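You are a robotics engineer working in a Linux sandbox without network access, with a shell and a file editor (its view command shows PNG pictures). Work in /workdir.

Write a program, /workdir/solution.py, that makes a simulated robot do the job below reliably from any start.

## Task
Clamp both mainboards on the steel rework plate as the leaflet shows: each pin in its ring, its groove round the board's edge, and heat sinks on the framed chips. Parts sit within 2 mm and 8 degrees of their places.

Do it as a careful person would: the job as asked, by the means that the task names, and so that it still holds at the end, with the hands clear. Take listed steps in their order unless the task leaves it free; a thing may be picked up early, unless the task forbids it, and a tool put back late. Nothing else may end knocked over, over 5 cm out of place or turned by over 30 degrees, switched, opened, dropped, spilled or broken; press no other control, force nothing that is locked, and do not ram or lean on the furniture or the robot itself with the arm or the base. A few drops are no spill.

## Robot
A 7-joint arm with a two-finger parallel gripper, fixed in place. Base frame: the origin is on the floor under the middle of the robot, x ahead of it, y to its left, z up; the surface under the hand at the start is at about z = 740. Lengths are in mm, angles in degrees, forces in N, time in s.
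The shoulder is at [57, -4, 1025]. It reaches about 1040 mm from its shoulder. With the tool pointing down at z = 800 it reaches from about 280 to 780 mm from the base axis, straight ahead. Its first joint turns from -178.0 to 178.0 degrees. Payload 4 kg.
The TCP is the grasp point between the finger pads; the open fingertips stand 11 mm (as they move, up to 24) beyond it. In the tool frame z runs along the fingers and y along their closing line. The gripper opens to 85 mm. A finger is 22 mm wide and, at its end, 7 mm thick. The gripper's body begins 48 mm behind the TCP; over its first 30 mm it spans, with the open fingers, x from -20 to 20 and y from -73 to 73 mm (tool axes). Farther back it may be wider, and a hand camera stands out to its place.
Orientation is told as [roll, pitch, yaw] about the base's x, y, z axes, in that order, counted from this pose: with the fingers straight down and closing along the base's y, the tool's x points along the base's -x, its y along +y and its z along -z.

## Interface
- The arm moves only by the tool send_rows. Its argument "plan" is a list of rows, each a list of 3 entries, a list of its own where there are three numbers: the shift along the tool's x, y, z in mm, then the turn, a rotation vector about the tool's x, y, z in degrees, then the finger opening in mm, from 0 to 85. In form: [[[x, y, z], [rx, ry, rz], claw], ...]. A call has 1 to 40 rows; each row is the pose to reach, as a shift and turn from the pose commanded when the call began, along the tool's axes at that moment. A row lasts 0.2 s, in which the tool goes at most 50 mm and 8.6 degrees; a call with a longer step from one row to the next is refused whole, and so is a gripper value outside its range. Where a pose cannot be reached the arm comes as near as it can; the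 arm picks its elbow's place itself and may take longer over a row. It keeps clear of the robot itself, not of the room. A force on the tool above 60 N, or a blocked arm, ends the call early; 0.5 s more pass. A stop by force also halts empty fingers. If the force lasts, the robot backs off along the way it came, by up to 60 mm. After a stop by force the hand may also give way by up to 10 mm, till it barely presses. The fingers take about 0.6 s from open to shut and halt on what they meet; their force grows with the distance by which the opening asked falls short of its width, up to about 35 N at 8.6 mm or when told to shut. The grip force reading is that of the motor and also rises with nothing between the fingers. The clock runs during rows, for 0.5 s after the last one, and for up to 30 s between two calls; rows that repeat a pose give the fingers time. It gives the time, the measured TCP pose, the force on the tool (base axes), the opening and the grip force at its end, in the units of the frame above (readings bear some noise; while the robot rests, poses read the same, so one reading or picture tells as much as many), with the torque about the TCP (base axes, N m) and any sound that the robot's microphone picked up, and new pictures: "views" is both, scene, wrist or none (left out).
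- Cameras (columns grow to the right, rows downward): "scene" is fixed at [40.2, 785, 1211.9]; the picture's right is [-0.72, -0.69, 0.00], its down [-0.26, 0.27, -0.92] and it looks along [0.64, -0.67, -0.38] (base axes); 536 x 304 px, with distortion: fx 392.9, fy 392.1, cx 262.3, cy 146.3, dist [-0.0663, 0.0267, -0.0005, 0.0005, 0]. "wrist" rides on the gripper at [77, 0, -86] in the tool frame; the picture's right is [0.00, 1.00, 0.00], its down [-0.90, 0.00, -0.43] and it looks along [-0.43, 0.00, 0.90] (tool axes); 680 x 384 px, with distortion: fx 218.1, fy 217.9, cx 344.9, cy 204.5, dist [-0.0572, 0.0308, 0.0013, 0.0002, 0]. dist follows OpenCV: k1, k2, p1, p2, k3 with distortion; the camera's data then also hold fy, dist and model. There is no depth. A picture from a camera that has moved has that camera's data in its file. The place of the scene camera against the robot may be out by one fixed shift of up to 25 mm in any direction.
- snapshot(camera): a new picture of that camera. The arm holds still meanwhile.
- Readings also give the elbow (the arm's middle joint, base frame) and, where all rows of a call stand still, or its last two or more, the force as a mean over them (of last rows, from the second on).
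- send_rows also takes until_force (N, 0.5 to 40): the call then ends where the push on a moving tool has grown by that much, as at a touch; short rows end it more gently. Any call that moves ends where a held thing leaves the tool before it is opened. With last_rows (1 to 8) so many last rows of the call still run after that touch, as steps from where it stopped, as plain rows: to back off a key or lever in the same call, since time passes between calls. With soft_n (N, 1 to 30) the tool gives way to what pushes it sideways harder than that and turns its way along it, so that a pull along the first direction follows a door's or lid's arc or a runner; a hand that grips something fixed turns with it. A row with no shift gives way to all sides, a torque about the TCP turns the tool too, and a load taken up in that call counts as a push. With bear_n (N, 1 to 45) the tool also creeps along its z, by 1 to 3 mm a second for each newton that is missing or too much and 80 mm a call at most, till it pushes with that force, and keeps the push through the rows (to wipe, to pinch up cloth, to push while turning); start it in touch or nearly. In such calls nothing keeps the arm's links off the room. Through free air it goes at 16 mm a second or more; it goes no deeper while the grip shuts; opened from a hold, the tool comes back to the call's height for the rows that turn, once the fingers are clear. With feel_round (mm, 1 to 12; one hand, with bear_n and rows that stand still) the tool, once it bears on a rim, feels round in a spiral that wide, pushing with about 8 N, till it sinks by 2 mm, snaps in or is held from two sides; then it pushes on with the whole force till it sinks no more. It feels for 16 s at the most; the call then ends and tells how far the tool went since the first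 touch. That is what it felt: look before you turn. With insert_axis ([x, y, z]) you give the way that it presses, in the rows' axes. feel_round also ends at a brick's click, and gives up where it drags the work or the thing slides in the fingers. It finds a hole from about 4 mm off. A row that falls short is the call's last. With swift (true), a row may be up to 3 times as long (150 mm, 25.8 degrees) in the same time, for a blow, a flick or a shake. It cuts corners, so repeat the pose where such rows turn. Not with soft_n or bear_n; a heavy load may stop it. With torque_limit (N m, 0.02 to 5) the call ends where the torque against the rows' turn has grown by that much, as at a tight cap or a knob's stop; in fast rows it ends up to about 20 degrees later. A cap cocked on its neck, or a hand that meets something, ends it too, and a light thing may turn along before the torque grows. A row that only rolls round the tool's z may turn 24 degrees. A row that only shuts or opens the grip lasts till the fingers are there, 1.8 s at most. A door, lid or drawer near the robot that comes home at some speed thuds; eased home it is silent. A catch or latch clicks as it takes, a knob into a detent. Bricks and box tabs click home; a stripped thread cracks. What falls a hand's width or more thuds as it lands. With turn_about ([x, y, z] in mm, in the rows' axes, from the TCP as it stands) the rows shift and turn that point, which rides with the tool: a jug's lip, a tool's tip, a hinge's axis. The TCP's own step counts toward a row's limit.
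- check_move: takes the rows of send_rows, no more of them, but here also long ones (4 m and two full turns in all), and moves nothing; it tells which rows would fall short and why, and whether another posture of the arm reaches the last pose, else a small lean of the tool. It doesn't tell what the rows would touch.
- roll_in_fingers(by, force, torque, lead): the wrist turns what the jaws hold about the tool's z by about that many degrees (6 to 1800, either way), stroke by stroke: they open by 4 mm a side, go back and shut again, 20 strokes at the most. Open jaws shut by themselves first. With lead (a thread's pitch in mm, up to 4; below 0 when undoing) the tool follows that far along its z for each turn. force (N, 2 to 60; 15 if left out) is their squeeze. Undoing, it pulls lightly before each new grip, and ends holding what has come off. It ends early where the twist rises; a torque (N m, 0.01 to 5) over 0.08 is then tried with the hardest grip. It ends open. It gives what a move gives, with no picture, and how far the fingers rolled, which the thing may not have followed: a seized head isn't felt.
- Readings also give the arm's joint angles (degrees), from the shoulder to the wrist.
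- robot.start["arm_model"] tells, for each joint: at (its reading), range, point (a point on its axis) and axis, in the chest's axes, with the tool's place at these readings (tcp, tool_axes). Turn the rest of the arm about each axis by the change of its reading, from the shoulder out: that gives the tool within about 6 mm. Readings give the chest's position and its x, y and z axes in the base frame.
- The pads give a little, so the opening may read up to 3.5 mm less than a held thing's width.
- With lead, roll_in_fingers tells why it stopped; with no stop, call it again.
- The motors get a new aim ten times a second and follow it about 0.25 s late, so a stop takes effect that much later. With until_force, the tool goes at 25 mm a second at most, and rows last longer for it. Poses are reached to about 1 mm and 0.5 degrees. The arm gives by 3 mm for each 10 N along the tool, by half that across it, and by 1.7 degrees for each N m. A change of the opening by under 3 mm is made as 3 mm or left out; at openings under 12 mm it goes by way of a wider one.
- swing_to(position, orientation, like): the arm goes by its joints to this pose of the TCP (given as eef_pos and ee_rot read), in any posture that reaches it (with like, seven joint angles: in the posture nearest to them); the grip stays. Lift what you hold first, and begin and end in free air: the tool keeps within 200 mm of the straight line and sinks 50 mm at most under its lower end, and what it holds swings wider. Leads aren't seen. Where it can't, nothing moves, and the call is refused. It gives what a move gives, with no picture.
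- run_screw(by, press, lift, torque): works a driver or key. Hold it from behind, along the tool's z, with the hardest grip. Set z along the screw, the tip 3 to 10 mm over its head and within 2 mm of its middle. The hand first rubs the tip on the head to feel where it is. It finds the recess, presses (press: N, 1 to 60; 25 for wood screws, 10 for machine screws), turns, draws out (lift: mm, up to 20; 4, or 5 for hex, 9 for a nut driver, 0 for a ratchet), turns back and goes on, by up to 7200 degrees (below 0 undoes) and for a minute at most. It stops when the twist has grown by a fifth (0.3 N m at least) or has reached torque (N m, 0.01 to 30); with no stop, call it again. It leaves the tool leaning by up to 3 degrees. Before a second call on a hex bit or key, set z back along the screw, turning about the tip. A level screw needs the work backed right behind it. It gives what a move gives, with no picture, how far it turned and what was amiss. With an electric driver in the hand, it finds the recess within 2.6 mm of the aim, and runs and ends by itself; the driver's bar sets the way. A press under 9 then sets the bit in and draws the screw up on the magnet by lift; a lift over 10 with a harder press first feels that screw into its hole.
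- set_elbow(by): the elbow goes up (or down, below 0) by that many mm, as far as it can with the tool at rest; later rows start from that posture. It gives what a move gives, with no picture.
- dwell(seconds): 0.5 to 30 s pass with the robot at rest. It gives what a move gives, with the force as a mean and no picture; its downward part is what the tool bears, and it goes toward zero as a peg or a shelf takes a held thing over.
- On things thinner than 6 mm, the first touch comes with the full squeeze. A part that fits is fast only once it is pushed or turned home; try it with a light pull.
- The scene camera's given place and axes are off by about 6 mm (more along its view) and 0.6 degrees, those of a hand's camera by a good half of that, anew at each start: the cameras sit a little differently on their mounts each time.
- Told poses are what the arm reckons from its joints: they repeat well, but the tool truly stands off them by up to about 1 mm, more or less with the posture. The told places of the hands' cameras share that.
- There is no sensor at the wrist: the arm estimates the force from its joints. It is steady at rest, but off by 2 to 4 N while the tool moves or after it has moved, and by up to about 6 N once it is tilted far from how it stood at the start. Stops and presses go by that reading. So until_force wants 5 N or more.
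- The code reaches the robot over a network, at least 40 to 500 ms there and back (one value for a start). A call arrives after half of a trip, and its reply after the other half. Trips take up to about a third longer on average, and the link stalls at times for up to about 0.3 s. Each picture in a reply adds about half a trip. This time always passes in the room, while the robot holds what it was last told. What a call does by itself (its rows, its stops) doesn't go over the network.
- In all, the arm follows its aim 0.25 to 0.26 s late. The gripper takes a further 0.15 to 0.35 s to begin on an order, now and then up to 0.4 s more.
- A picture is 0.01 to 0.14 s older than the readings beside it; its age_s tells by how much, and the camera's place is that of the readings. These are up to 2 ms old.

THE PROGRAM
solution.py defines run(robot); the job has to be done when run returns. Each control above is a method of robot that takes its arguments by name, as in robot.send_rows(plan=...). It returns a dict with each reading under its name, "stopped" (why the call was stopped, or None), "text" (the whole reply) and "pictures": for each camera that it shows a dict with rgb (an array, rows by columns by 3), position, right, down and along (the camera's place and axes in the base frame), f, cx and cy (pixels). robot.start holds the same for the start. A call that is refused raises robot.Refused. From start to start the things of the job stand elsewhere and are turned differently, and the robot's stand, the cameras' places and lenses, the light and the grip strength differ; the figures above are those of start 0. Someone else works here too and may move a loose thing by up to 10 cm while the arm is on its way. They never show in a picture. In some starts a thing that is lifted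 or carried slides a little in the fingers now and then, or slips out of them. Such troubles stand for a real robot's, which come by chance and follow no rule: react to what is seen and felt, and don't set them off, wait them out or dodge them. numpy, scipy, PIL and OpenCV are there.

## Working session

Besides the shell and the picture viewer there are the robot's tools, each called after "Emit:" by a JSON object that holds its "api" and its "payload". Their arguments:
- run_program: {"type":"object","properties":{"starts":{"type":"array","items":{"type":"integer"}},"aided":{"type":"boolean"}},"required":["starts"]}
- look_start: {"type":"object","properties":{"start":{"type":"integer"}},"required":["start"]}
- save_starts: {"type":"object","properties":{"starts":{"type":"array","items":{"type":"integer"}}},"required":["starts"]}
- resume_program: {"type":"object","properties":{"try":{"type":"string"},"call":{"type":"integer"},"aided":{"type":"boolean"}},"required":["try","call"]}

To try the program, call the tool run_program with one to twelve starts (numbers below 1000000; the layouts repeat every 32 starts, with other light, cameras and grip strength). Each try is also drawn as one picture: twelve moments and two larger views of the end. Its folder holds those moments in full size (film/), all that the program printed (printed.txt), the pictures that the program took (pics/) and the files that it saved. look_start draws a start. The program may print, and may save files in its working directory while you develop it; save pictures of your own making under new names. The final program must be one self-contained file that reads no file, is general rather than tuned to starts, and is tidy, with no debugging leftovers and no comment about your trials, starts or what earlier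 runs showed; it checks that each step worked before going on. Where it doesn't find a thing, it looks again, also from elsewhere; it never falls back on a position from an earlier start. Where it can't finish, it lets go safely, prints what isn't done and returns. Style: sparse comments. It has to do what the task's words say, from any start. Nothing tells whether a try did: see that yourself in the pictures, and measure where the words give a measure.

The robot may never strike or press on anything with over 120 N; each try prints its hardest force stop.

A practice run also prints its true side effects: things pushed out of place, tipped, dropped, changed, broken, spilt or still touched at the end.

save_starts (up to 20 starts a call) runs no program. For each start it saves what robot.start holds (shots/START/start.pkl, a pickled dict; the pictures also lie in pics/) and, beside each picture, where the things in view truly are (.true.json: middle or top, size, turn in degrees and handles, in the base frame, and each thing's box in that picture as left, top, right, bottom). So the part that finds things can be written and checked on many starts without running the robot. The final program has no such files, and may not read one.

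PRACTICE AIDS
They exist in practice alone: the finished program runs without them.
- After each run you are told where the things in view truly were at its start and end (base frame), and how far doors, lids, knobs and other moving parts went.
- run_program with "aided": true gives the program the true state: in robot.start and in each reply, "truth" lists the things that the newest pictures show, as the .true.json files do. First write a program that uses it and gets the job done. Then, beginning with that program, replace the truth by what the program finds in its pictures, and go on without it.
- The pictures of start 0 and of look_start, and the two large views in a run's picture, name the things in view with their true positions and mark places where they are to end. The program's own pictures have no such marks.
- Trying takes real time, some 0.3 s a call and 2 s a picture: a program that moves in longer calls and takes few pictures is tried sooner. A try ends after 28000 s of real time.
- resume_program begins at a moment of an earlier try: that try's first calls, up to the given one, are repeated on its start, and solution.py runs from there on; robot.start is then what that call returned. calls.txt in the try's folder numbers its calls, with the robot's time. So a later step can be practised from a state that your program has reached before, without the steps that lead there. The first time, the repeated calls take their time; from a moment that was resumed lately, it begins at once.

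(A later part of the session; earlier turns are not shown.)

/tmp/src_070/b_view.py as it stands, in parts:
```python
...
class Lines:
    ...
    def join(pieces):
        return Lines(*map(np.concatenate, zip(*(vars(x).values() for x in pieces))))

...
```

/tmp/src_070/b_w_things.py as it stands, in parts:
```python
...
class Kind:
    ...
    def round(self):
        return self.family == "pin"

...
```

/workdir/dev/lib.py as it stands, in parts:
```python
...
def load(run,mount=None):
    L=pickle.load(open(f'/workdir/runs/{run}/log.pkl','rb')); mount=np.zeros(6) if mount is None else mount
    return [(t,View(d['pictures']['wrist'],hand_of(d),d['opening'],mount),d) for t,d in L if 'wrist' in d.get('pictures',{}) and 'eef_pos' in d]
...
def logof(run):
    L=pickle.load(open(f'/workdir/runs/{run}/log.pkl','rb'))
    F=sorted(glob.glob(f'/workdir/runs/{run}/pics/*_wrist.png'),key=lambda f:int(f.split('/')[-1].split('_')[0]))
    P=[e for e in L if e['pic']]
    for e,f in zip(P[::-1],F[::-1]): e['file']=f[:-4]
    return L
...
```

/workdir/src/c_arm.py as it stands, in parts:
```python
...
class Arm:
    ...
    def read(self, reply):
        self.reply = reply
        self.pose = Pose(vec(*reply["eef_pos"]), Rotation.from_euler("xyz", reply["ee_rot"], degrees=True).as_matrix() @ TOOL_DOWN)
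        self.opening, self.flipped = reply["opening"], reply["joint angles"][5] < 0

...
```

Emit:
{"api": "run_program", "payload": {"starts": [412,413,414,415,416,417,418,419,420,421,422,423]}}

```text
start 412: the program ran to its end; ended at 818 s after 370 calls; force stops 0; side effects: none; picture: runs/071_start412/film.png
truly, at the start (base frame, mm): customer mainboard middle [667.0, 273.0, 756.0], turned -90.0 degrees; donor mainboard middle [666.0, 368.0, 756.0], turned -90.0 degrees; steel rework plate middle [579.0, 102.0, 753.0], turned -90.0 degrees; red clamp pin middle [630.0, -82.0, 754.0], turned -126.0 degrees; red clamp pin middle [677.0, 105.0, 754.0], turned 178.0 degrees; blue clamp pin middle [468.0, -208.0, 754.0], turned 132.0 degrees; blue clamp pin middle [692.0, -205.0, 754.0], turned -69.0 degrees; yellow clamp pin middle [630.0, -141.0, 754.0], turned 17.0 degrees; red clamp pin middle [519.0, -89.0, 754.0], turned -44.0 degrees; red clamp pin middle [674.0, 34.0, 754.0], turned -26.0 degrees; blue clamp pin middle [702.0, -25.0, 754.0], turned 160.0 degrees; blue clamp pin middle [488.0, -135.0, 754.0], turned -107.0 degrees; large heat sink middle [696.0, 198.0, 751.0], turned -33.0 degrees; small heat sink middle [354.0, 132.0, 745.0], turned 169.0 degrees; large heat sink middle [636.0, 447.0, 750.0], turned -118.0 degrees; small heat sink middle [526.0, 397.0, 751.0], turned 22.0 degrees
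truly, at the end (base frame, mm): customer mainboard middle [578.0, 159.0, 758.0], turned -90.0 degrees; donor mainboard middle [579.0, 47.0, 758.0], turned -90.0 degrees; steel rework plate middle [579.0, 102.0, 753.0], turned -90.0 degrees; red clamp pin middle [619.0, 41.0, 760.0], turned -82.0 degrees; red clamp pin middle [618.0, 165.0, 760.0], turned -152.0 degrees; blue clamp pin middle [579.0, 75.0, 760.0], turned -137.0 degrees; blue clamp pin middle [586.0, 18.0, 760.0], turned 87.0 degrees; yellow clamp pin middle [595.0, 130.0, 760.0], turned 29.0 degrees; red clamp pin middle [539.0, 51.0, 760.0], turned 1.0 degrees; red clamp pin middle [538.0, 154.0, 760.0], turned 4.0 degrees; blue clamp pin middle [563.0, 130.0, 760.0], turned 177.0 degrees; blue clamp pin middle [580.0, 187.0, 760.0], turned -76.0 degrees; large heat sink middle [593.0, 165.0, 763.0], turned -91.0 degrees; small heat sink middle [558.0, 151.0, 763.0], turned 89.0 degrees; large heat sink middle [563.0, 43.0, 763.0], turned -90.0 degrees; small heat sink middle [600.0, 39.0, 763.0], turned 91.0 degrees
Both boards are clamped and all heat sinks are in place.

start 413: the program ran to its end; ended at 1060 s after 443 calls; force stops 0; side effects: none; picture: runs/071_start413/film.png
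truly, at the start (base frame, mm): customer mainboard middle [665.0, 335.0, 756.0], turned -90.0 degrees; donor mainboard middle [665.0, 430.0, 756.0], turned -90.0 degrees; steel rework plate middle [575.0, 165.0, 753.0], turned -90.0 degrees; red clamp pin middle [572.0, 30.0, 754.0], turned 98.0 degrees; red clamp pin middle [736.0, 156.0, 754.0], turned -55.0 degrees; blue clamp pin middle [459.0, 12.0, 754.0], turned -23.0 degrees; blue clamp pin middle [640.0, -121.0, 754.0], turned -52.0 degrees; yellow clamp pin middle [604.0, -185.0, 748.0], turned -4.0 degrees; red clamp pin middle [496.0, 22.0, 754.0], turned -141.0 degrees; red clamp pin middle [698.0, 151.0, 754.0], turned 14.0 degrees; blue clamp pin middle [733.0, 35.0, 754.0], turned 121.0 degrees; blue clamp pin middle [426.0, -107.0, 747.0], turned 90.0 degrees; large heat sink middle [699.0, 109.0, 751.0], turned 24.0 degrees; small heat sink middle [428.0, 464.0, 745.0], turned -35.0 degrees; large heat sink middle [749.0, 415.0, 749.0], turned -136.0 degrees; small heat sink middle [461.0, 86.0, 751.0], turned -2.0 degrees
truly, at the end (base frame, mm): customer mainboard middle [574.0, 228.0, 758.0], turned -90.0 degrees; donor mainboard middle [573.0, 116.0, 758.0], turned -90.0 degrees; steel rework plate middle [573.0, 172.0, 753.0], turned -90.0 degrees; red clamp pin middle [534.0, 224.0, 760.0], turned 130.0 degrees; red clamp pin middle [613.0, 110.0, 760.0], turned 3.0 degrees; blue clamp pin middle [557.0, 200.0, 760.0], turned -8.0 degrees; blue clamp pin middle [578.0, 88.0, 760.0], turned 83.0 degrees; yellow clamp pin middle [589.0, 199.0, 760.0], turned 26.0 degrees; red clamp pin middle [533.0, 121.0, 760.0], turned -113.0 degrees; red clamp pin middle [614.0, 234.0, 760.0], turned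 44.0 degrees; blue clamp pin middle [576.0, 256.0, 760.0], turned 135.0 degrees; blue clamp pin middle [573.0, 144.0, 760.0], turned 114.0 degrees; large heat sink middle [589.0, 234.0, 763.0], turned -91.0 degrees; small heat sink middle [594.0, 108.0, 763.0], turned -90.0 degrees; large heat sink middle [557.0, 112.0, 763.0], turned -90.0 degrees; small heat sink middle [554.0, 220.0, 763.0], turned -91.0 degrees
Both boards are clamped and all heat sinks are in place.

start 414: the program ran to its end; ended at 745 s after 376 calls; force stops 0; side effects: none; picture: runs/071_start414/film.png
truly, at the start (base frame, mm): customer mainboard middle [765.0, 185.0, 756.0], turned -90.0 degrees; donor mainboard middle [765.0, 280.0, 756.0], turned -90.0 degrees; steel rework plate middle [675.0, 15.0, 753.0], turned -90.0 degrees; red clamp pin middle [768.0, -85.0, 754.0], turned 171.0 degrees; red clamp pin middle [789.0, -192.0, 754.0], turned 109.0 degrees; blue clamp pin middle [525.0, 76.0, 748.0], turned 64.0 degrees; blue clamp pin middle [740.0, -240.0, 754.0], turned -94.0 degrees; yellow clamp pin middle [794.0, -319.0, 754.0], turned 74.0 degrees; red clamp pin middle [548.0, -227.0, 754.0], turned -11.0 degrees; red clamp pin middle [709.0, -189.0, 754.0], turned 11.0 degrees; blue clamp pin middle [665.0, -164.0, 754.0], turned 131.0 degrees; blue clamp pin middle [567.0, 43.0, 754.0], turned 47.0 degrees; large heat sink middle [699.0, 162.0, 751.0], turned 174.0 degrees; small heat sink middle [542.0, -142.0, 751.0], turned 68.0 degrees; large heat sink middle [694.0, 302.0, 751.0], turned -42.0 degrees; small heat sink middle [620.0, 190.0, 751.0], turned -97.0 degrees
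truly, at the end (base frame, mm): customer mainboard middle [665.0, 74.0, 758.0], turned -87.0 degrees; donor mainboard middle [671.0, -38.0, 758.0], turned -87.0 degrees; steel rework plate middle [668.0, 18.0, 753.0], turned -87.0 degrees; red clamp pin middle [706.0, 82.0, 760.0], turned -138.0 degrees; red clamp pin middle [712.0, -42.0, 760.0], turned 124.0 degrees; blue clamp pin middle [666.0, 102.0, 760.0], turned 52.0 degrees; blue clamp pin middle [670.0, -10.0, 760.0], turned -91.0 degrees; yellow clamp pin middle [683.0, 46.0, 760.0], turned -163.0 degrees; red clamp pin middle [631.0, -35.0, 760.0], turned 22.0 degrees; red clamp pin middle [625.0, 67.0, 760.0], turned 73.0 degrees; blue clamp pin middle [679.0, -66.0, 760.0], turned -90.0 degrees; blue clamp pin middle [651.0, 44.0, 760.0], turned 35.0 degrees; large heat sink middle [680.0, 80.0, 763.0], turned 93.0 degrees; small heat sink middle [692.0, -45.0, 763.0], turned 94.0 degrees; large heat sink middle [655.0, -43.0, 763.0], turned -88.0 degrees; small heat sink middle [646.0, 65.0, 763.0], turned -87.0 degrees
Looking again: the fingers did not close on the part as planned.
Both boards are clamped and all heat sinks are in place.

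start 415: the program ran to its end; ended at 975 s after 444 calls; force stops 0; side effects: none; picture: runs/071_start415/film.png
truly, at the start (base frame, mm): customer mainboard middle [714.0, 252.0, 756.0], turned -90.0 degrees; donor mainboard middle [714.0, 347.0, 756.0], turned -90.0 degrees; steel rework plate middle [624.0, 82.0, 753.0], turned -90.0 degrees; red clamp pin middle [766.0, -138.0, 754.0], turned 121.0 degrees; red clamp pin middle [734.0, 78.0, 754.0], turned -125.0 degrees; blue clamp pin middle [471.0, 88.0, 747.0], turned 89.0 degrees; blue clamp pin middle [608.0, -223.0, 754.0], turned 90.0 degrees; yellow clamp pin middle [762.0, -235.0, 754.0], turned -106.0 degrees; red clamp pin middle [492.0, 131.0, 754.0], turned -69.0 degrees; red clamp pin middle [702.0, -51.0, 754.0], turned -164.0 degrees; blue clamp pin middle [721.0, 170.0, 754.0], turned 162.0 degrees; blue clamp pin middle [493.0, -201.0, 754.0], turned -14.0 degrees; large heat sink middle [761.0, 197.0, 751.0], turned -1.0 degrees; small heat sink middle [588.0, 244.0, 751.0], turned -86.0 degrees; large heat sink middle [708.0, 419.0, 751.0], turned -176.0 degrees; small heat sink middle [530.0, 138.0, 751.0], turned 134.0 degrees
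truly, at the end (base frame, mm): customer mainboard middle [622.0, 139.0, 758.0], turned -89.0 degrees; donor mainboard middle [623.0, 27.0, 758.0], turned -89.0 degrees; steel rework plate middle [622.0, 83.0, 753.0], turned -89.0 degrees; red clamp pin middle [583.0, 31.0, 760.0], turned 165.0 degrees; red clamp pin middle [662.0, 145.0, 760.0], turned -129.0 degrees; blue clamp pin middle [623.0, 167.0, 760.0], turned 1.0 degrees; blue clamp pin middle [629.0, -1.0, 760.0], turned -118.0 degrees; yellow clamp pin middle [638.0, 111.0, 760.0], turned -151.0 degrees; red clamp pin middle [582.0, 135.0, 760.0], turned -50.0 degrees; red clamp pin middle [663.0, 21.0, 760.0], turned -149.0 degrees; blue clamp pin middle [606.0, 111.0, 760.0], turned 148.0 degrees; blue clamp pin middle [623.0, 55.0, 760.0], turned 144.0 degrees; large heat sink middle [637.0, 145.0, 763.0], turned -90.0 degrees; small heat sink middle [644.0, 20.0, 763.0], turned -88.0 degrees; large heat sink middle [607.0, 23.0, 763.0], turned -90.0 degrees; small heat sink middle [602.0, 131.0, 763.0], turned 91.0 degrees
Looking again: the fingers did not close on the part as planned.
Both boards are clamped and all heat sinks are in place.

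start 416: the program ran to its end; ended at 813 s after 407 calls; force stops 0; side effects: none; picture: runs/071_start416/film.png
truly, at the start (base frame, mm): customer mainboard middle [665.0, 385.0, 756.0], turned -90.0 degrees; donor mainboard middle [665.0, 480.0, 756.0], turned -90.0 degrees; steel rework plate middle [589.0, 157.0, 753.0], turned -2.0 degrees; red clamp pin middle [608.0, 14.0, 754.0], turned 77.0 degrees; red clamp pin middle [714.0, 284.0, 754.0], turned -162.0 degrees; blue clamp pin middle [388.0, 111.0, 748.0], turned 80.0 degrees; blue clamp pin middle [550.0, -100.0, 754.0], turned 57.0 degrees; yellow clamp pin middle [669.0, -106.0, 754.0], turned 39.0 degrees; red clamp pin middle [448.0, 216.0, 754.0], turned 66.0 degrees; red clamp pin middle [739.0, 186.0, 754.0], turned -166.0 degrees; blue clamp pin middle [687.0, 26.0, 754.0], turned -12.0 degrees; blue clamp pin middle [449.0, -46.0, 754.0], turned 128.0 degrees; large heat sink middle [574.0, 348.0, 751.0], turned 165.0 degrees; small heat sink middle [385.0, 252.0, 745.0], turned 176.0 degrees; large heat sink middle [672.0, 536.0, 751.0], turned 78.0 degrees; small heat sink middle [460.0, 288.0, 751.0], turned 142.0 degrees
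truly, at the end (base frame, mm): customer mainboard middle [535.0, 160.0, 758.0], turned -2.0 degrees; donor mainboard middle [647.0, 156.0, 758.0], turned -2.0 degrees; steel rework plate middle [592.0, 157.0, 753.0], turned -2.0 degrees; red clamp pin middle [538.0, 119.0, 760.0], turned 89.0 degrees; red clamp pin middle [641.0, 115.0, 760.0], turned -99.0 degrees; blue clamp pin middle [507.0, 162.0, 760.0], turned 78.0 degrees; blue clamp pin middle [676.0, 160.0, 760.0], turned 64.0 degrees; yellow clamp pin middle [564.0, 175.0, 760.0], turned 37.0 degrees; red clamp pin middle [531.0, 199.0, 760.0], turned 48.0 degrees; red clamp pin middle [655.0, 195.0, 760.0], turned -168.0 degrees; blue clamp pin middle [563.0, 143.0, 760.0], turned -15.0 degrees; blue clamp pin middle [619.0, 156.0, 760.0], turned 140.0 degrees; large heat sink middle [650.0, 140.0, 763.0], turned 178.0 degrees; small heat sink middle [656.0, 177.0, 763.0], turned 178.0 degrees; large heat sink middle [530.0, 175.0, 763.0], turned -2.0 degrees; small heat sink middle [543.0, 140.0, 763.0], turned -3.0 degrees
Looking again: no red pin is where one was seen.
Looking again: a part slipped out of the fingers.
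Looking again: a part slipped out of the fingers.
Both boards are clamped and all heat sinks are in place.

start 417: the program ran to its end; ended at 955 s after 430 calls; force stops 0; side effects: none; picture: runs/071_start417/film.png
truly, at the start (base frame, mm): customer mainboard middle [712.0, 209.0, 756.0], turned -91.0 degrees; donor mainboard middle [713.0, 304.0, 756.0], turned -91.0 degrees; steel rework plate middle [631.0, 72.0, 753.0], turned -15.0 degrees; red clamp pin middle [798.0, 157.0, 747.0], turned -91.0 degrees; red clamp pin middle [689.0, -85.0, 754.0], turned 23.0 degrees; blue clamp pin middle [520.0, -269.0, 754.0], turned 45.0 degrees; blue clamp pin middle [647.0, -265.0, 754.0], turned -95.0 degrees; yellow clamp pin middle [760.0, -251.0, 754.0], turned 40.0 degrees; red clamp pin middle [466.0, -198.0, 747.0], turned 87.0 degrees; red clamp pin middle [711.0, -155.0, 754.0], turned -118.0 degrees; blue clamp pin middle [611.0, -115.0, 754.0], turned 69.0 degrees; blue clamp pin middle [572.0, -119.0, 754.0], turned 73.0 degrees; large heat sink middle [599.0, -72.0, 751.0], turned -45.0 degrees; small heat sink middle [561.0, 236.0, 751.0], turned -85.0 degrees; large heat sink middle [719.0, 368.0, 751.0], turned 150.0 degrees; small heat sink middle [496.0, 235.0, 751.0], turned 143.0 degrees
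truly, at the end (base frame, mm): customer mainboard middle [578.0, 87.0, 758.0], turned -15.0 degrees; donor mainboard middle [686.0, 58.0, 758.0], turned -15.0 degrees; steel rework plate middle [632.0, 72.0, 753.0], turned -15.0 degrees; red clamp pin middle [583.0, 127.0, 760.0], turned 155.0 degrees; red clamp pin middle [573.0, 46.0, 760.0], turned 24.0 degrees; blue clamp pin middle [659.0, 65.0, 760.0], turned 75.0 degrees; blue clamp pin middle [716.0, 56.0, 760.0], turned -110.0 degrees; yellow clamp pin middle [609.0, 94.0, 760.0], turned 26.0 degrees; red clamp pin middle [671.0, 20.0, 760.0], turned 116.0 degrees; red clamp pin middle [702.0, 95.0, 760.0], turned -87.0 degrees; blue clamp pin middle [601.0, 63.0, 760.0], turned 53.0 degrees; blue clamp pin middle [551.0, 95.0, 760.0], turned 88.0 degrees; large heat sink middle [576.0, 103.0, 763.0], turned -15.0 degrees; small heat sink middle [580.0, 65.0, 763.0], turned 165.0 degrees; large heat sink middle [686.0, 41.0, 763.0], turned 165.0 degrees; small heat sink middle [699.0, 76.0, 763.0], turned 165.0 degrees
Both boards are clamped and all heat sinks are in place.

start 418: the program ran to its end; ended at 711 s after 358 calls; force stops 0; side effects: none; picture: runs/071_start418/film.png
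truly, at the start (base frame, mm): customer mainboard middle [715.0, 285.0, 756.0], turned -90.0 degrees; donor mainboard middle [715.0, 380.0, 756.0], turned -90.0 degrees; steel rework plate middle [625.0, 115.0, 753.0], turned -90.0 degrees; red clamp pin middle [672.0, -96.0, 754.0], turned 38.0 degrees; red clamp pin middle [746.0, -46.0, 754.0], turned 97.0 degrees; blue clamp pin middle [396.0, -84.0, 748.0], turned 11.0 degrees; blue clamp pin middle [643.0, -141.0, 754.0], turned 77.0 degrees; yellow clamp pin middle [758.0, -202.0, 754.0], turned -62.0 degrees; red clamp pin middle [511.0, -162.0, 754.0], turned 160.0 degrees; red clamp pin middle [721.0, -8.0, 754.0], turned -80.0 degrees; blue clamp pin middle [763.0, 104.0, 754.0], turned 83.0 degrees; blue clamp pin middle [576.0, -128.0, 754.0], turned 39.0 degrees; large heat sink middle [606.0, -21.0, 751.0], turned 154.0 degrees; small heat sink middle [370.0, 365.0, 745.0], turned -156.0 degrees; large heat sink middle [647.0, 411.0, 751.0], turned -47.0 degrees; small heat sink middle [521.0, 245.0, 751.0], turned 1.0 degrees
truly, at the end (base frame, mm): customer mainboard middle [626.0, 172.0, 758.0], turned -90.0 degrees; donor mainboard middle [625.0, 60.0, 758.0], turned -90.0 degrees; steel rework plate middle [625.0, 116.0, 753.0], turned -90.0 degrees; red clamp pin middle [665.0, 55.0, 760.0], turned 84.0 degrees; red clamp pin middle [586.0, 168.0, 760.0], turned 136.0 degrees; blue clamp pin middle [625.0, 88.0, 760.0], turned 101.0 degrees; blue clamp pin middle [631.0, 32.0, 760.0], turned -149.0 degrees; yellow clamp pin middle [641.0, 144.0, 760.0], turned -17.0 degrees; red clamp pin middle [586.0, 64.0, 760.0], turned -139.0 degrees; red clamp pin middle [665.0, 178.0, 760.0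], turned -35.0 degrees; blue clamp pin middle [610.0, 143.0, 760.0], turned 86.0 degrees; blue clamp pin middle [628.0, 200.0, 760.0], turned 69.0 degrees; large heat sink middle [640.0, 178.0, 763.0], turned 90.0 degrees; small heat sink middle [647.0, 52.0, 763.0], turned -89.0 degrees; large heat sink middle [610.0, 56.0, 763.0], turned 90.0 degrees; small heat sink middle [606.0, 164.0, 763.0], turned -91.0 degrees
Both boards are clamped and all heat sinks are in place.

start 419: the program ran to its end; ended at 742 s after 378 calls; force stops 0; side effects: none; picture: runs/071_start419/film.png
truly, at the start (base frame, mm): customer mainboard middle [715.0, 235.0, 756.0], turned -90.0 degrees; donor mainboard middle [715.0, 330.0, 756.0], turned -90.0 degrees; steel rework plate middle [625.0, 65.0, 753.0], turned -90.0 degrees; red clamp pin middle [722.0, 98.0, 754.0], turned -27.0 degrees; red clamp pin middle [762.0, -22.0, 754.0], turned 153.0 degrees; blue clamp pin middle [585.0, -221.0, 754.0], turned 31.0 degrees; blue clamp pin middle [704.0, -270.0, 754.0], turned 150.0 degrees; yellow clamp pin middle [778.0, -239.0, 754.0], turned 31.0 degrees; red clamp pin middle [455.0, 123.0, 748.0], turned -22.0 degrees; red clamp pin middle [773.0, 92.0, 754.0], turned 135.0 degrees; blue clamp pin middle [748.0, 150.0, 754.0], turned 101.0 degrees; blue clamp pin middle [514.0, 7.0, 754.0], turned 178.0 degrees; large heat sink middle [718.0, 64.0, 751.0], turned 16.0 degrees; small heat sink middle [504.0, 76.0, 751.0], turned -11.0 degrees; large heat sink middle [804.0, 331.0, 745.0], turned 114.0 degrees; small heat sink middle [500.0, 285.0, 751.0], turned 28.0 degrees
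truly, at the end (base frame, mm): customer mainboard middle [626.0, 122.0, 758.0], turned -90.0 degrees; donor mainboard middle [625.0, 10.0, 758.0], turned -90.0 degrees; steel rework plate middle [625.0, 66.0, 753.0], turned -90.0 degrees; red clamp pin middle [666.0, 128.0, 760.0], turned -57.0 degrees; red clamp pin middle [666.0, 4.0, 760.0], turned 157.0 degrees; blue clamp pin middle [627.0, 151.0, 760.0], turned 66.0 degrees; blue clamp pin middle [632.0, -18.0, 760.0], turned -61.0 degrees; yellow clamp pin middle [642.0, 94.0, 760.0], turned 0.0 degrees; red clamp pin middle [585.0, 118.0, 760.0], turned -6.0 degrees; red clamp pin middle [585.0, 15.0, 760.0], turned 119.0 degrees; blue clamp pin middle [610.0, 94.0, 760.0], turned -2.0 degrees; blue clamp pin middle [626.0, 38.0, 760.0], turned -107.0 degrees; large heat sink middle [641.0, 128.0, 763.0], turned -91.0 degrees; small heat sink middle [606.0, 114.0, 763.0], turned -90.0 degrees; large heat sink middle [609.0, 7.0, 763.0], turned 90.0 degrees; small heat sink middle [646.0, 2.0, 763.0], turned 93.0 degrees
Looking again: no part is in sight for the blue pin of the donor board.
Both boards are clamped and all heat sinks are in place.

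start 420: the program ran to its end; ended at 928 s after 439 calls; force stops 0; side effects: none; picture: runs/071_start420/film.png
truly, at the start (base frame, mm): customer mainboard middle [654.0, 225.0, 756.0], turned -89.0 degrees; donor mainboard middle [653.0, 320.0, 756.0], turned -89.0 degrees; steel rework plate middle [566.0, 54.0, 753.0], turned -89.0 degrees; red clamp pin middle [748.0, -23.0, 747.0], turned -86.0 degrees; red clamp pin middle [696.0, -145.0, 754.0], turned -100.0 degrees; blue clamp pin middle [475.0, 67.0, 754.0], turned 71.0 degrees; blue clamp pin middle [551.0, -196.0, 754.0], turned 145.0 degrees; yellow clamp pin middle [679.0, -270.0, 754.0], turned -40.0 degrees; red clamp pin middle [455.0, 5.0, 754.0], turned -31.0 degrees; red clamp pin middle [675.0, 1.0, 754.0], turned 125.0 degrees; blue clamp pin middle [711.0, 151.0, 754.0], turned -169.0 degrees; blue clamp pin middle [442.0, -174.0, 754.0], turned 136.0 degrees; large heat sink middle [685.0, 114.0, 751.0], turned -58.0 degrees; small heat sink middle [415.0, 325.0, 745.0], turned -9.0 degrees; large heat sink middle [558.0, 373.0, 751.0], turned -171.0 degrees; small heat sink middle [453.0, 300.0, 751.0], turned 48.0 degrees
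truly, at the end (base frame, mm): customer mainboard middle [566.0, 110.0, 758.0], turned -89.0 degrees; donor mainboard middle [568.0, -2.0, 758.0], turned -89.0 degrees; steel rework plate middle [567.0, 54.0, 753.0], turned -89.0 degrees; red clamp pin middle [608.0, -8.0, 760.0], turned -52.0 degrees; red clamp pin middle [528.0, 2.0, 760.0], turned -85.0 degrees; blue clamp pin middle [550.0, 82.0, 760.0], turned 56.0 degrees; blue clamp pin middle [574.0, -30.0, 760.0], turned -64.0 degrees; yellow clamp pin middle [583.0, 82.0, 760.0], turned -9.0 degrees; red clamp pin middle [526.0, 105.0, 760.0], turned -1.0 degrees; red clamp pin middle [607.0, 117.0, 760.0], turned 156.0 degrees; blue clamp pin middle [567.0, 138.0, 760.0], turned -168.0 degrees; blue clamp pin middle [568.0, 26.0, 760.0], turned -134.0 degrees; large heat sink middle [581.0, 116.0, 763.0], turned -89.0 degrees; small heat sink middle [589.0, -9.0, 763.0], turned 92.0 degrees; large heat sink middle [552.0, -6.0, 763.0], turned -89.0 degrees; small heat sink middle [546.0, 102.0, 763.0], turned -89.0 degrees
Looking again: a part slipped out of the fingers.
Both boards are clamped and all heat sinks are in place.

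start 421: the program ran to its end; ended at 711 s after 325 calls; force stops 0; side effects: none; picture: runs/071_start421/film.png
truly, at the start (base frame, mm): customer mainboard middle [765.0, 185.0, 756.0], turned -90.0 degrees; donor mainboard middle [765.0, 280.0, 756.0], turned -90.0 degrees; steel rework plate middle [675.0, 15.0, 753.0], turned -90.0 degrees; red clamp pin middle [645.0, -185.0, 754.0], turned 38.0 degrees; red clamp pin middle [797.0, -65.0, 754.0], turned -107.0 degrees; blue clamp pin middle [599.0, 193.0, 754.0], turned -170.0 degrees; blue clamp pin middle [696.0, -289.0, 754.0], turned -65.0 degrees; yellow clamp pin middle [711.0, -239.0, 754.0], turned -178.0 degrees; red clamp pin middle [543.0, -204.0, 754.0], turned 116.0 degrees; red clamp pin middle [763.0, -149.0, 754.0], turned 176.0 degrees; blue clamp pin middle [778.0, -97.0, 754.0], turned 40.0 degrees; blue clamp pin middle [576.0, -230.0, 754.0], turned -13.0 degrees; large heat sink middle [698.0, 173.0, 751.0], turned 178.0 degrees; small heat sink middle [528.0, 75.0, 745.0], turned -82.0 degrees; large heat sink middle [661.0, 348.0, 751.0], turned 15.0 degrees; small heat sink middle [584.0, 85.0, 751.0], turned 1.0 degrees
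truly, at the end (base frame, mm): customer mainboard middle [675.0, 72.0, 758.0], turned -90.0 degrees; donor mainboard middle [674.0, -40.0, 758.0], turned -90.0 degrees; steel rework plate middle [675.0, 15.0, 753.0], turned -90.0 degrees; red clamp pin middle [715.0, -47.0, 760.0], turned 53.0 degrees; red clamp pin middle [714.0, 78.0, 760.0], turned -91.0 degrees; blue clamp pin middle [658.0, 43.0, 760.0], turned 100.0 degrees; blue clamp pin middle [674.0, -13.0, 760.0], turned 24.0 degrees; yellow clamp pin middle [690.0, 43.0, 760.0], turned -162.0 degrees; red clamp pin middle [634.0, -36.0, 760.0], turned 146.0 degrees; red clamp pin middle [634.0, 67.0, 760.0], turned -138.0 degrees; blue clamp pin middle [677.0, 99.0, 760.0], turned 25.0 degrees; blue clamp pin middle [681.0, -69.0, 760.0], turned 137.0 degrees; large heat sink middle [690.0, 78.0, 763.0], turned 89.0 degrees; small heat sink middle [695.0, -48.0, 763.0], turned -90.0 degrees; large heat sink middle [659.0, -45.0, 763.0], turned 90.0 degrees; small heat sink middle [655.0, 64.0, 763.0], turned -91.0 degrees
Both boards are clamped and all heat sinks are in place.

start 422: the program ran to its end; ended at 905 s after 402 calls; force stops 0; side effects: none; picture: runs/071_start422/film.png
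truly, at the start (base frame, mm): customer mainboard middle [665.0, 285.0, 756.0], turned -90.0 degrees; donor mainboard middle [665.0, 380.0, 756.0], turned -90.0 degrees; steel rework plate middle [575.0, 115.0, 753.0], turned -90.0 degrees; red clamp pin middle [671.0, 151.0, 754.0], turned -157.0 degrees; red clamp pin middle [718.0, 153.0, 754.0], turned 13.0 degrees; blue clamp pin middle [427.0, -51.0, 748.0], turned 36.0 degrees; blue clamp pin middle [665.0, -219.0, 754.0], turned 41.0 degrees; yellow clamp pin middle [603.0, -173.0, 754.0], turned -135.0 degrees; red clamp pin middle [452.0, -238.0, 747.0], turned 2.0 degrees; red clamp pin middle [757.0, -47.0, 747.0], turned 89.0 degrees; blue clamp pin middle [694.0, -102.0, 754.0], turned 179.0 degrees; blue clamp pin middle [458.0, 139.0, 754.0], turned 158.0 degrees; large heat sink middle [605.0, 338.0, 751.0], turned -86.0 degrees; small heat sink middle [479.0, 404.0, 751.0], turned 1.0 degrees; large heat sink middle [674.0, 448.0, 751.0], turned 34.0 degrees; small heat sink middle [521.0, 270.0, 751.0], turned 39.0 degrees
truly, at the end (base frame, mm): customer mainboard middle [576.0, 172.0, 758.0], turned -90.0 degrees; donor mainboard middle [575.0, 60.0, 758.0], turned -89.0 degrees; steel rework plate middle [575.0, 115.0, 753.0], turned -90.0 degrees; red clamp pin middle [615.0, 178.0, 760.0], turned -127.0 degrees; red clamp pin middle [535.0, 167.0, 760.0], turned 43.0 degrees; blue clamp pin middle [577.0, 199.0, 760.0], turned 50.0 degrees; blue clamp pin middle [575.0, 88.0, 760.0], turned 131.0 degrees; yellow clamp pin middle [592.0, 143.0, 760.0], turned -108.0 degrees; red clamp pin middle [535.0, 64.0, 760.0], turned 160.0 degrees; red clamp pin middle [615.0, 54.0, 760.0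], turned 82.0 degrees; blue clamp pin middle [581.0, 31.0, 760.0], turned -46.0 degrees; blue clamp pin middle [559.0, 143.0, 760.0], turned 142.0 degrees; large heat sink middle [591.0, 178.0, 763.0], turned -90.0 degrees; small heat sink middle [596.0, 52.0, 763.0], turned 89.0 degrees; large heat sink middle [560.0, 56.0, 763.0], turned 91.0 degrees; small heat sink middle [556.0, 164.0, 763.0], turned -91.0 degrees
Both boards are clamped and all heat sinks are in place.

start 423: the program ran to its end; ended at 762 s after 364 calls; force stops 0; side effects: none; picture: runs/071_start423/film.png
truly, at the start (base frame, mm): customer mainboard middle [665.0, 285.0, 756.0], turned -90.0 degrees; donor mainboard middle [665.0, 380.0, 756.0], turned -90.0 degrees; steel rework plate middle [556.0, 112.0, 753.0], turned -76.0 degrees; red clamp pin middle [731.0, -24.0, 754.0], turned 92.0 degrees; red clamp pin middle [698.0, 205.0, 754.0], turned 47.0 degrees; blue clamp pin middle [494.0, -119.0, 754.0], turned 81.0 degrees; blue clamp pin middle [585.0, -130.0, 754.0], turned -131.0 degrees; yellow clamp pin middle [716.0, -200.0, 754.0], turned 84.0 degrees; red clamp pin middle [441.0, -44.0, 754.0], turned 54.0 degrees; red clamp pin middle [682.0, 29.0, 754.0], turned -42.0 degrees; blue clamp pin middle [716.0, 172.0, 754.0], turned -63.0 degrees; blue clamp pin middle [492.0, -223.0, 754.0], turned -112.0 degrees; large heat sink middle [723.0, 99.0, 751.0], turned -84.0 degrees; small heat sink middle [362.0, 241.0, 745.0], turned -31.0 degrees; large heat sink middle [671.0, 445.0, 751.0], turned 104.0 degrees; small heat sink middle [493.0, 396.0, 751.0], turned -85.0 degrees
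truly, at the end (base frame, mm): customer mainboard middle [542.0, 166.0, 758.0], turned -76.0 degrees; donor mainboard middle [569.0, 58.0, 758.0], turned -76.0 degrees; steel rework plate middle [556.0, 112.0, 753.0], turned -76.0 degrees; red clamp pin middle [530.0, 53.0, 760.0], turned 106.0 degrees; red clamp pin middle [579.0, 182.0, 760.0], turned 47.0 degrees; blue clamp pin middle [537.0, 194.0, 760.0], turned 110.0 degrees; blue clamp pin middle [582.0, 32.0, 760.0], turned 17.0 degrees; yellow clamp pin middle [564.0, 143.0, 760.0], turned 113.0 degrees; red clamp pin middle [504.0, 153.0, 760.0], turned 113.0 degrees; red clamp pin middle [610.0, 62.0, 760.0], turned -29.0 degrees; blue clamp pin middle [534.0, 136.0, 760.0], turned -64.0 degrees; blue clamp pin middle [563.0, 85.0, 760.0], turned -8.0 degrees; large heat sink middle [555.0, 175.0, 763.0], turned -76.0 degrees; small heat sink middle [524.0, 154.0, 763.0], turned -77.0 degrees; large heat sink middle [554.0, 50.0, 763.0], turned 103.0 degrees; small heat sink middle [591.0, 55.0, 763.0], turned -75.0 degrees
Looking again: no red pin is where one was seen.
Both boards are clamped and all heat sinks are in place.
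```

```bash
cd /workdir; python3 dev/chk.py <<E
412 578 159 758 -90 579 47 758 -90 579 102 753 -90 619 41 760 618 165 760 579 75 760 586 18 760 595 130 760 539 51 760 538 154 760 563 130 760 580 187 760 593 165 763 -91 558 151 763 89 563 43 763 -90 600 39 763 91
413 574 228 758 -90 573 116 758 -90 573 172 753 -90 534 224 760 613 110 760 557 200 760 578 88 760 589 199 760 533 121 760 614 234 760 576 256 760 573 144 760 589 234 763 -91 594 108 763 -90 557 112 763 -90 554 220 763 -91
414 665 74 758 -87 671 -38 758 -87 668 18 753 -87 706 82 760 712 -42 760 666 102 760 670 -10 760 683 46 760 631 -35 760 625 67 760 679 -66 760 651 44 760 680 80 763 93 692 -45 763 94 655 -43 763 -88 646 65 763 -87
415 622 139 758 -89 623 27 758 -89 622 83 753 -89 583 31 760 662 145 760 623 167 760 629 -1 760 638 111 760 582 135 760 663 21 760 606 111 760 623 55 760 637 145 763 -90 644 20 763 -88 607 23 763 -90 602 131 763 91
416 535 160 758 -2 647 156 758 -2 592 157 753 -2 538 119 760 641 115 760 507 162 760 676 160 760 564 175 760 531 199 760 655 195 760 563 143 760 619 156 760 650 140 763 178 656 177 763 178 530 175 763 -2 543 140 763 -3
417 578 87 758 -15 686 58 758 -15 632 72 753 -15 583 127 760 573 46 760 659 65 760 716 56 760 609 94 760 671 20 760 702 95 760 601 63 760 551 95 760 576 103 763 -15 580 65 763 165 686 41 763 165 699 76 763 165
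418 626 172 758 -90 625 60 758 -90 625 116 753 -90 665 55 760 586 168 760 625 88 760 631 32 760 641 144 760 586 64 760 665 178 760 610 143 760 628 200 760 640 178 763 90 647 52 763 -89 610 56 763 90 606 164 763 -91
419 626 122 758 -90 625 10 758 -90 625 66 753 -90 666 128 760 666 4 760 627 151 760 632 -18 760 642 94 760 585 118 760 585 15 760 610 94 760 626 38 760 641 128 763 -91 606 114 763 -90 609 7 763 90 646 2 763 93
420 566 110 758 -89 568 -2 758 -89 567 54 753 -89 608 -8 760 528 2 760 550 82 760 574 -30 760 583 82 760 526 105 760 607 117 760 567 138 760 568 26 760 581 116 763 -89 589 -9 763 92 552 -6 763 -89 546 102 763 -89
421 675 72 758 -90 674 -40 758 -90 675 15 753 -90 715 -47 760 714 78 760 658 43 760 674 -13 760 690 43 760 634 -36 760 634 67 760 677 99 760 681 -69 760 690 78 763 89 695 -48 763 -90 659 -45 763 90 655 64 763 -91
422 576 172 758 -90 575 60 758 -89 575 115 753 -90 615 178 760 535 167 760 577 199 760 575 88 760 592 143 760 535 64 760 615 54 760 581 31 760 559 143 760 591 178 763 -90 596 52 763 89 560 56 763 91 556 164 763 -91
423 542 166 758 -76 569 58 758 -76 556 112 753 -76 530 53 760 579 182 760 537 194 760 582 32 760 564 143 760 504 153 760 610 62 760 534 136 760 563 85 760 555 175 763 -76 524 154 763 -77 554 50 763 103 591 55 763 -75
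E
cmp solution.py runs/071_start412/solution.py && echo same-as-tested
python3 - <<'E'
import glob,cv2,numpy as np
tiles=[]
for d in sorted(glob.glob('/workdir/runs/071_*')):
    fs=sorted(glob.glob(d+'/pics/*_wrist.png'),key=lambda f:int(f.split('/')[-1].split('_')[0]))
    im=cv2.imread(fs[-2]); h,w=im.shape[:2]
    t=cv2.resize(im[10:250,w//2-180:w//2+180],None,fx=1.15,fy=1.15,interpolation=cv2.INTER_CUBIC)
    cv2.putText(t,d[-3:],(5,20),0,0.7,(0,255,255),2); tiles.append(t)
cv2.imwrite('/tmp/end071.png',np.vstack([np.hstack(tiles[i:i+3]) for i in range(0,12,3)]))
E
```

```text
412 boards 0.6 pins 1.4 sinks 0.8 dz 0.6 rings 2.2 turn 2 | as rounded 1.9
413 boards 0.3 pins 1.6 sinks 0.4 dz 0.6 rings 1.8 turn 0 | as rounded 1.7
414 boards 0.5 pins 1.7 sinks 0.6 dz 0.6 rings 2.5 turn 1 | as rounded 1.9
415 boards 0.0 pins 1.0 sinks 0.8 dz 0.6 rings 1.7 turn 2 | as rounded 1.9
416 boards 0.8 pins 1.4 sinks 1.1 dz 0.6 rings 2.2 turn 1 | as rounded 1.8
417 boards 0.7 pins 1.7 sinks 0.7 dz 0.6 rings 2.6 turn 0 | as rounded 2.0
418 boards 0.5 pins 1.7 sinks 0.5 dz 0.6 rings 1.7 turn 1 | as rounded 1.9
419 boards 0.5 pins 1.7 sinks 1.1 dz 0.6 rings 2.6 turn 3 | as rounded 1.7
420 boards 0.0 pins 1.8 sinks 0.6 dz 0.6 rings 2.6 turn 1 | as rounded 1.8
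421 boards 0.9 pins 1.2 sinks 0.9 dz 0.6 rings 2.0 turn 1 | as rounded 1.6
422 boards 0.9 pins 1.4 sinks 0.9 dz 0.6 rings 2.0 turn 1 | as rounded 1.7
423 boards 0.4 pins 1.2 sinks 0.8 dz 0.6 rings 1.9 turn 1 | as rounded 1.2
same-as-tested
```

View /tmp/end071.png

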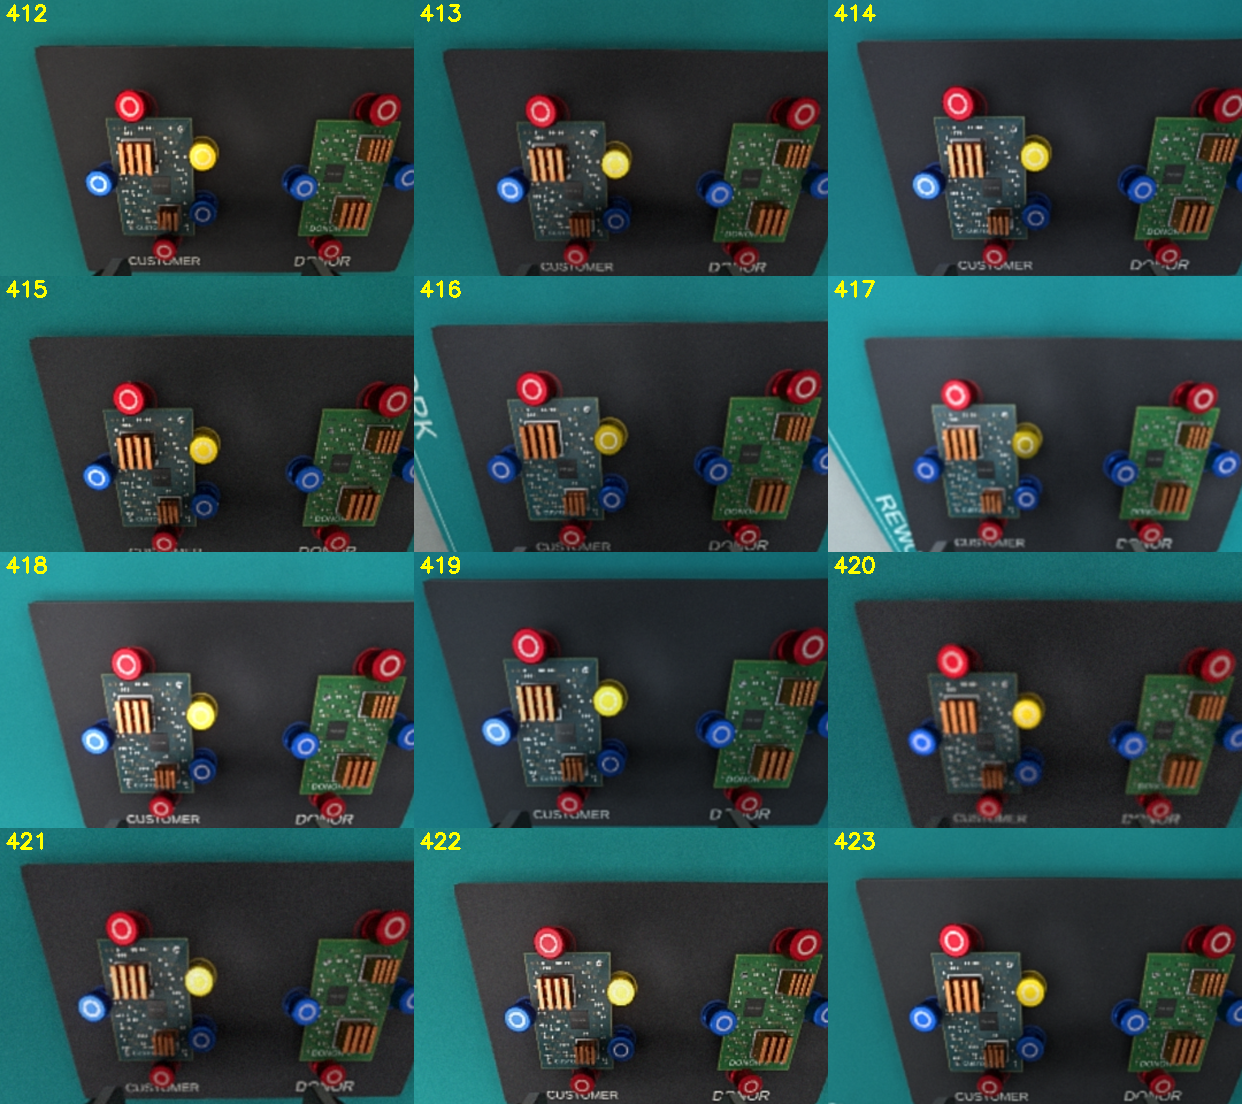

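```bash
cd /workdir; python3 - <<'E'
import glob,re,numpy as np
num=lambda s:np.array([float(x) for x in re.findall(r'-?\d+\.?\d*(?:e-?\d+)?',s)])
for d in sorted(glob.glob('runs/070_*')):
    L=open(d+'/printed.txt').read().splitlines(); cur=''
    for i,l in enumerate(L):
        if '] == ' in l: cur=l.split('== ')[1].split(' board')[0]
        if 'plate moved' in l:
            v=num(l.split('moved')[1])
            if np.linalg.norm(v[:2])>1.9: print(d[-3:],l.split(']')[0]+']',cur,v[:2],v[5],'| prev:',' / '.join(x.split('] ',1)[-1].strip()[:44] for x in L[i-2:i]))
E
```

```text
410 [153 374] red pin of the customer [ 5.22 -4.38] 0.24 | prev: plan [-0.    0.   26.35] yaw 1 12 8 / gripped 14.8 17.6 [ 0.47 -0.14  0.33]
```

```bash
cd /workdir; cat dev/strip.py | head -20; for s in 413 414; do echo $s; sed -n 1,3p runs/071_start$s/calls.txt | cut -c1-200; wc -l runs/071_start$s/calls.txt; done
```

```text
"""usage: strip.py RUN FROM TO [cols] [scale] -> /tmp/a.png montage of the wrist pictures"""
exec(open('/workdir/dev/lib.py').read())
run,a,b=sys.argv[1],int(sys.argv[2]),int(sys.argv[3]); cols=int(sys.argv[4]) if len(sys.argv)>4 else 5; sc=float(sys.argv[5]) if len(sys.argv)>5 else 0.7
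T={int(l.split()[0]):l.split()[1] for l in open(f'/workdir/runs/{run}/calls.txt')}
ims=[]
for f in sorted(glob.glob(f'/workdir/runs/{run}/pics/*_wrist.png')):
    n=int(f.split('/')[-1].split('_')[0])
    if a<=n<=b:
        im=np.array(Image.open(f).convert('RGB'))[20:330,130:560]
        im=cv2.resize(im,None,fx=sc,fy=sc,interpolation=cv2.INTER_AREA)
        cv2.putText(im,f'{n} {T.get(n,"")}',(2,12),0,.45,(255,255,0),1,16); ims.append(im)
print(len(ims)); mont(ims,cols)
413
1 6.9 s swing_to
2 9.2 s send_rows
3 12.0 s send_rows
443 runs/071_start413/calls.txt
414
1 7.6 s swing_to
2 9.6 s send_rows
3 11.8 s send_rows
376 runs/071_start414/calls.txt
```

```bash
cd /workdir; grep -n "^\[153 374\]" -B22 -A12 runs/070_start410/printed.txt | grep -v "held share" | cut -c1-150; grep -n "def pick" -A36 src/e_job.py | cut -c1-190; grep -n "def lift" -A8 src/e_job.py | cut -c1-170
```

```text
174-[138 346]    slid 0.6: riding 0.00 aim 0.00 -> -0.20
175-[138 346]    plate moved [-0.27  0.02  0.07] [ 0.02  0.12 -0.03] share [0.83]
177-[138 346]    gauge in hand [-0.05 -0.02 -0.14] error [ 0.62 -0.42  0.  ] [0.3  0.2  0.03]
178-[141 351]    plate moved [ 0.01 -0.46  0.11] [ 0.04  0.07 -0.05] share [0.96]
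179-[142 354]    plate moved [-0.04  0.23 -0.25] [0.07 0.11 0.04] share [0.94]
180-[142 354]    audit customer board [0.19 0.3  0.06] [ 0.27 -0.07 -0.18] share 0.92
181-[142 354]    audit yellow pin of the customer board [ 0.8  -0.29  0.06] [-0.  0.  0.] share 1.00
182-[142 354]    audit blue pin of the customer board [0.62 0.37 0.04] [ 0. -0.  0.] share 1.00
183-[142 354]    audit blue pin of the customer board [ 0.46 -0.22  0.14] [ 0. -0. -0.] share 1.00
184-[142 354]    audit red pin of the customer board [0.39 1.68 0.04] [-0.  0.  0.] share 1.00
185-[143 356]    plate moved [ 0.02 -0.07  0.08] [ 0.01  0.13 -0.07] share [0.93]
186-[144 358]    plate moved [ 0.01  0.21 -0.28] [0.06 0.11 0.08] share [0.94]
187-[144 358]    audit customer board [0.15 0.24 0.04] [ 0.19 -0.04 -0.13] share 0.82
188-[144 358]    audit yellow pin of the customer board [ 0.78 -0.32  0.05] [ 0.  0. -0.] share 0.98
189-[144 358]    audit blue pin of the customer board [0.57 0.35 0.05] [ 0. -0. -0.] share 1.00
190-[144 358]    audit blue pin of the customer board [ 0.6  -0.16  0.06] [-0. -0.  0.] share 0.96
191-[144 358]    audit red pin of the customer board [0.38 1.74 0.05] [-0.  0.  0.] share 0.99
192-[144 358] AMISS red pin of the customer board
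193-[144 358] == red pin of the customer board red 15.0 [610.04  90.05 760.59] True
194-[144 358]    plan [-0.    0.   26.35] yaw 1 12 8
195-[150 368]    gripped 14.8 17.6 [ 0.47 -0.14  0.33]
196:[153 374]    plate moved [ 5.22 -4.38  0.02] [0.04 0.15 0.24] share [0.84]
198:[153 374]    gauge in hand [ 1.14  0.3  -0.  ] error [13.64  4.56 27.8 ] [ 0.1  -0.   -0.01]
199-[156 381]    feel 0.50 0.40 [-1.6, -0.4, 4.7]
200-[156 381]    plate moved [ 0.15  0.12 -0.1 ] [0.04 0.12 0.07] share [0.81]
202-[156 381]    gauge in hand [ 0.44 -0.1   0.55] error [ 8.2   0.27 -0.  ] [-0.   -0.   -0.08]
203-[158 384]    slid 4.5: riding 0.00 aim 0.00 -> 0.10
204-[159 386]    slid 0.6: riding 0.00 aim 0.00 -> -0.10
205-[159 386]    plate moved [-0.38  0.47  0.21] [ 0.04  0.18 -0.09] share [0.83]
207-[159 386]    gauge in hand [ 0.04 -0.15 -0.39] error [ 0.36 -0.22  0.  ] [0.1  0.   0.01]
208-[162 392]    plate moved [ 0.05 -0.52  0.1 ] [ 0.01  0.07 -0.06] share [0.96]
209-[163 394]    plate moved [-0.02  0.   -0.22] [0.04 0.11 0.1 ] share [0.95]
210-[163 394]    audit customer board [ 0.05 -0.03  0.03] [-0.11 -0.06 -0.11] share 0.87
249:    def pick(self, thing, plan):
250-        """Grips the thing after a last look at it. False if it has moved since the plan was made."""
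251-        hand, claw = self.hand, plan.grip.width + plan.start_spare
252-        hover = self.planner.hover(plan.start @ plan.grip.tool, hand_points(plan.grip.width))
253-        view = hand.go([hover], claw).without(self.site.small_things(thing))
254-        if not (self.site.nearly_placed(thing) or in_sight(thing, view)):
255-            before = thing.pose
256-            self.inspect(thing)
257-            if np.linalg.norm(thing.pose.p - before.p) > 2:
258-                return False
259-            hand.go([hover], claw)
260-        hand.grasp(thing, plan)
261-        return True
262-
263-    def lift(self, thing):
264-        if thing.kind.family == "board" and abs(thing.pose.p[2] - self.site.level - 3.7) < 1.2:
265-            self.site.stands.append(Box(thing.pose.at_height(self.site.level - 2), vec(14, 24, 4)))
266-        if thing.kind.round:
267-            self.unhook(thing)
268-        self.hand.rise()
269-
270-    def unhook(self, pin):
271-        """Slides a gripped pin off a board's edge, so that it can be lifted."""
272-        for board in (x for x in self.site.things() if x.sure and x.kind.family == "board"):
273-            pose = board.pose.levelled()
274-            local = pose.local(pin.pose.p)
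275-            beyond = abs(local[:2]) - board.kind.size[:2] / 2
276-            if 0 < beyond.max() < 9 and pin.pose.p[2] < self.site.level + 10:
277-                out = pose.R[:, beyond.argmax()] * np.sign(local[beyond.argmax()])
278-                self.hand.held.home = self.arm.aim.shifted((12 - beyond.max()) * out)
279-                self.hand.straight(self.hand.held.home, step=2)
280-
281-    def gauge(self, place, rest=None):
282-        """Measures the plate and the held thing in one picture; gives the place's pose and the thing's pose relative to it.
283-        With rest, the thing is known to be that far above its place."""
284-        view, held = self.hand.view(), self.hand.held
285-        pose = self.arm.pose @ held.offset
263:    def lift(self, thing):
264-        if thing.kind.family == "board" and abs(thing.pose.p[2] - self.site.level - 3.7) < 1.2:
265-            self.site.stands.append(Box(thing.pose.at_height(self.site.level - 2), vec(14, 24, 4)))
266-        if thing.kind.round:
267-            self.unhook(thing)
268-        self.hand.rise()
269-
270-    def unhook(self, pin):
271-        """Slides a gripped pin off a board's edge, so that it can be lifted."""
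```

```bash
cd /workdir; python3 - <<'E'
import glob,re,numpy as np,pickle
exec(open('/workdir/dev/lib.py').read())
for s in (403,408,410):
    L=pickle.load(open(f'runs/070_start{s}/log.pkl','rb'))
    print(s,list(L[-1].keys()))
    last=None
    for e in L:
        p=e.get('plate')
        if p is None: continue
        p=np.array(p[0] if isinstance(p,(tuple,list)) else p.p)[:2]
        if last is None or np.linalg.norm(p-last)>1.5: print('  ',e['call'],p.round(1)); last=p
E
```

```text
403 ['stopped', 'text', 'clock', 'eef_pos', 'ee_rot', 'force', 'mean force', 'moment', 'opening', 'grip_force', 'joint angles', 'elbow', "joints allow a turn about the tool's z of", 'chest position', 'chest axes', 'call', 'name', 'opts', 'pic', 'claw', 'rows', 'aim', 'mount', 'level', 'plate', 'held', 'placed']
   6 [ 591.5 -166.1]
   11 [ 592.6 -168.7]
   140 [ 594.4 -168.8]
   214 [ 596.  -168.8]
   306 [ 597.5 -168. ]
408 ['stopped', 'text', 'clock', 'eef_pos', 'ee_rot', 'force', 'mean force', 'moment', 'opening', 'grip_force', 'joint angles', 'elbow', "joints allow a turn about the tool's z of", 'chest position', 'chest axes', 'call', 'name', 'opts', 'pic', 'claw', 'rows', 'aim', 'mount', 'level', 'plate', 'held', 'placed']
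   6 [557.1 121.8]
   30 [558.5 121.3]
   104 [560.  122.2]
   127 [559.8 124. ]
   285 [561.4 124.1]
410 ['stopped', 'text', 'clock', 'eef_pos', 'ee_rot', 'force', 'mean force', 'moment', 'opening', 'grip_force', 'joint angles', 'elbow', "joints allow a turn about the tool's z of", 'chest position', 'chest axes', 'call', 'name', 'opts', 'pic', 'claw', 'rows', 'aim', 'mount', 'level', 'plate', 'held', 'placed']
   6 [575.9  26. ]
   11 [571.5  25.4]
   154 [567.6  20.1]
```

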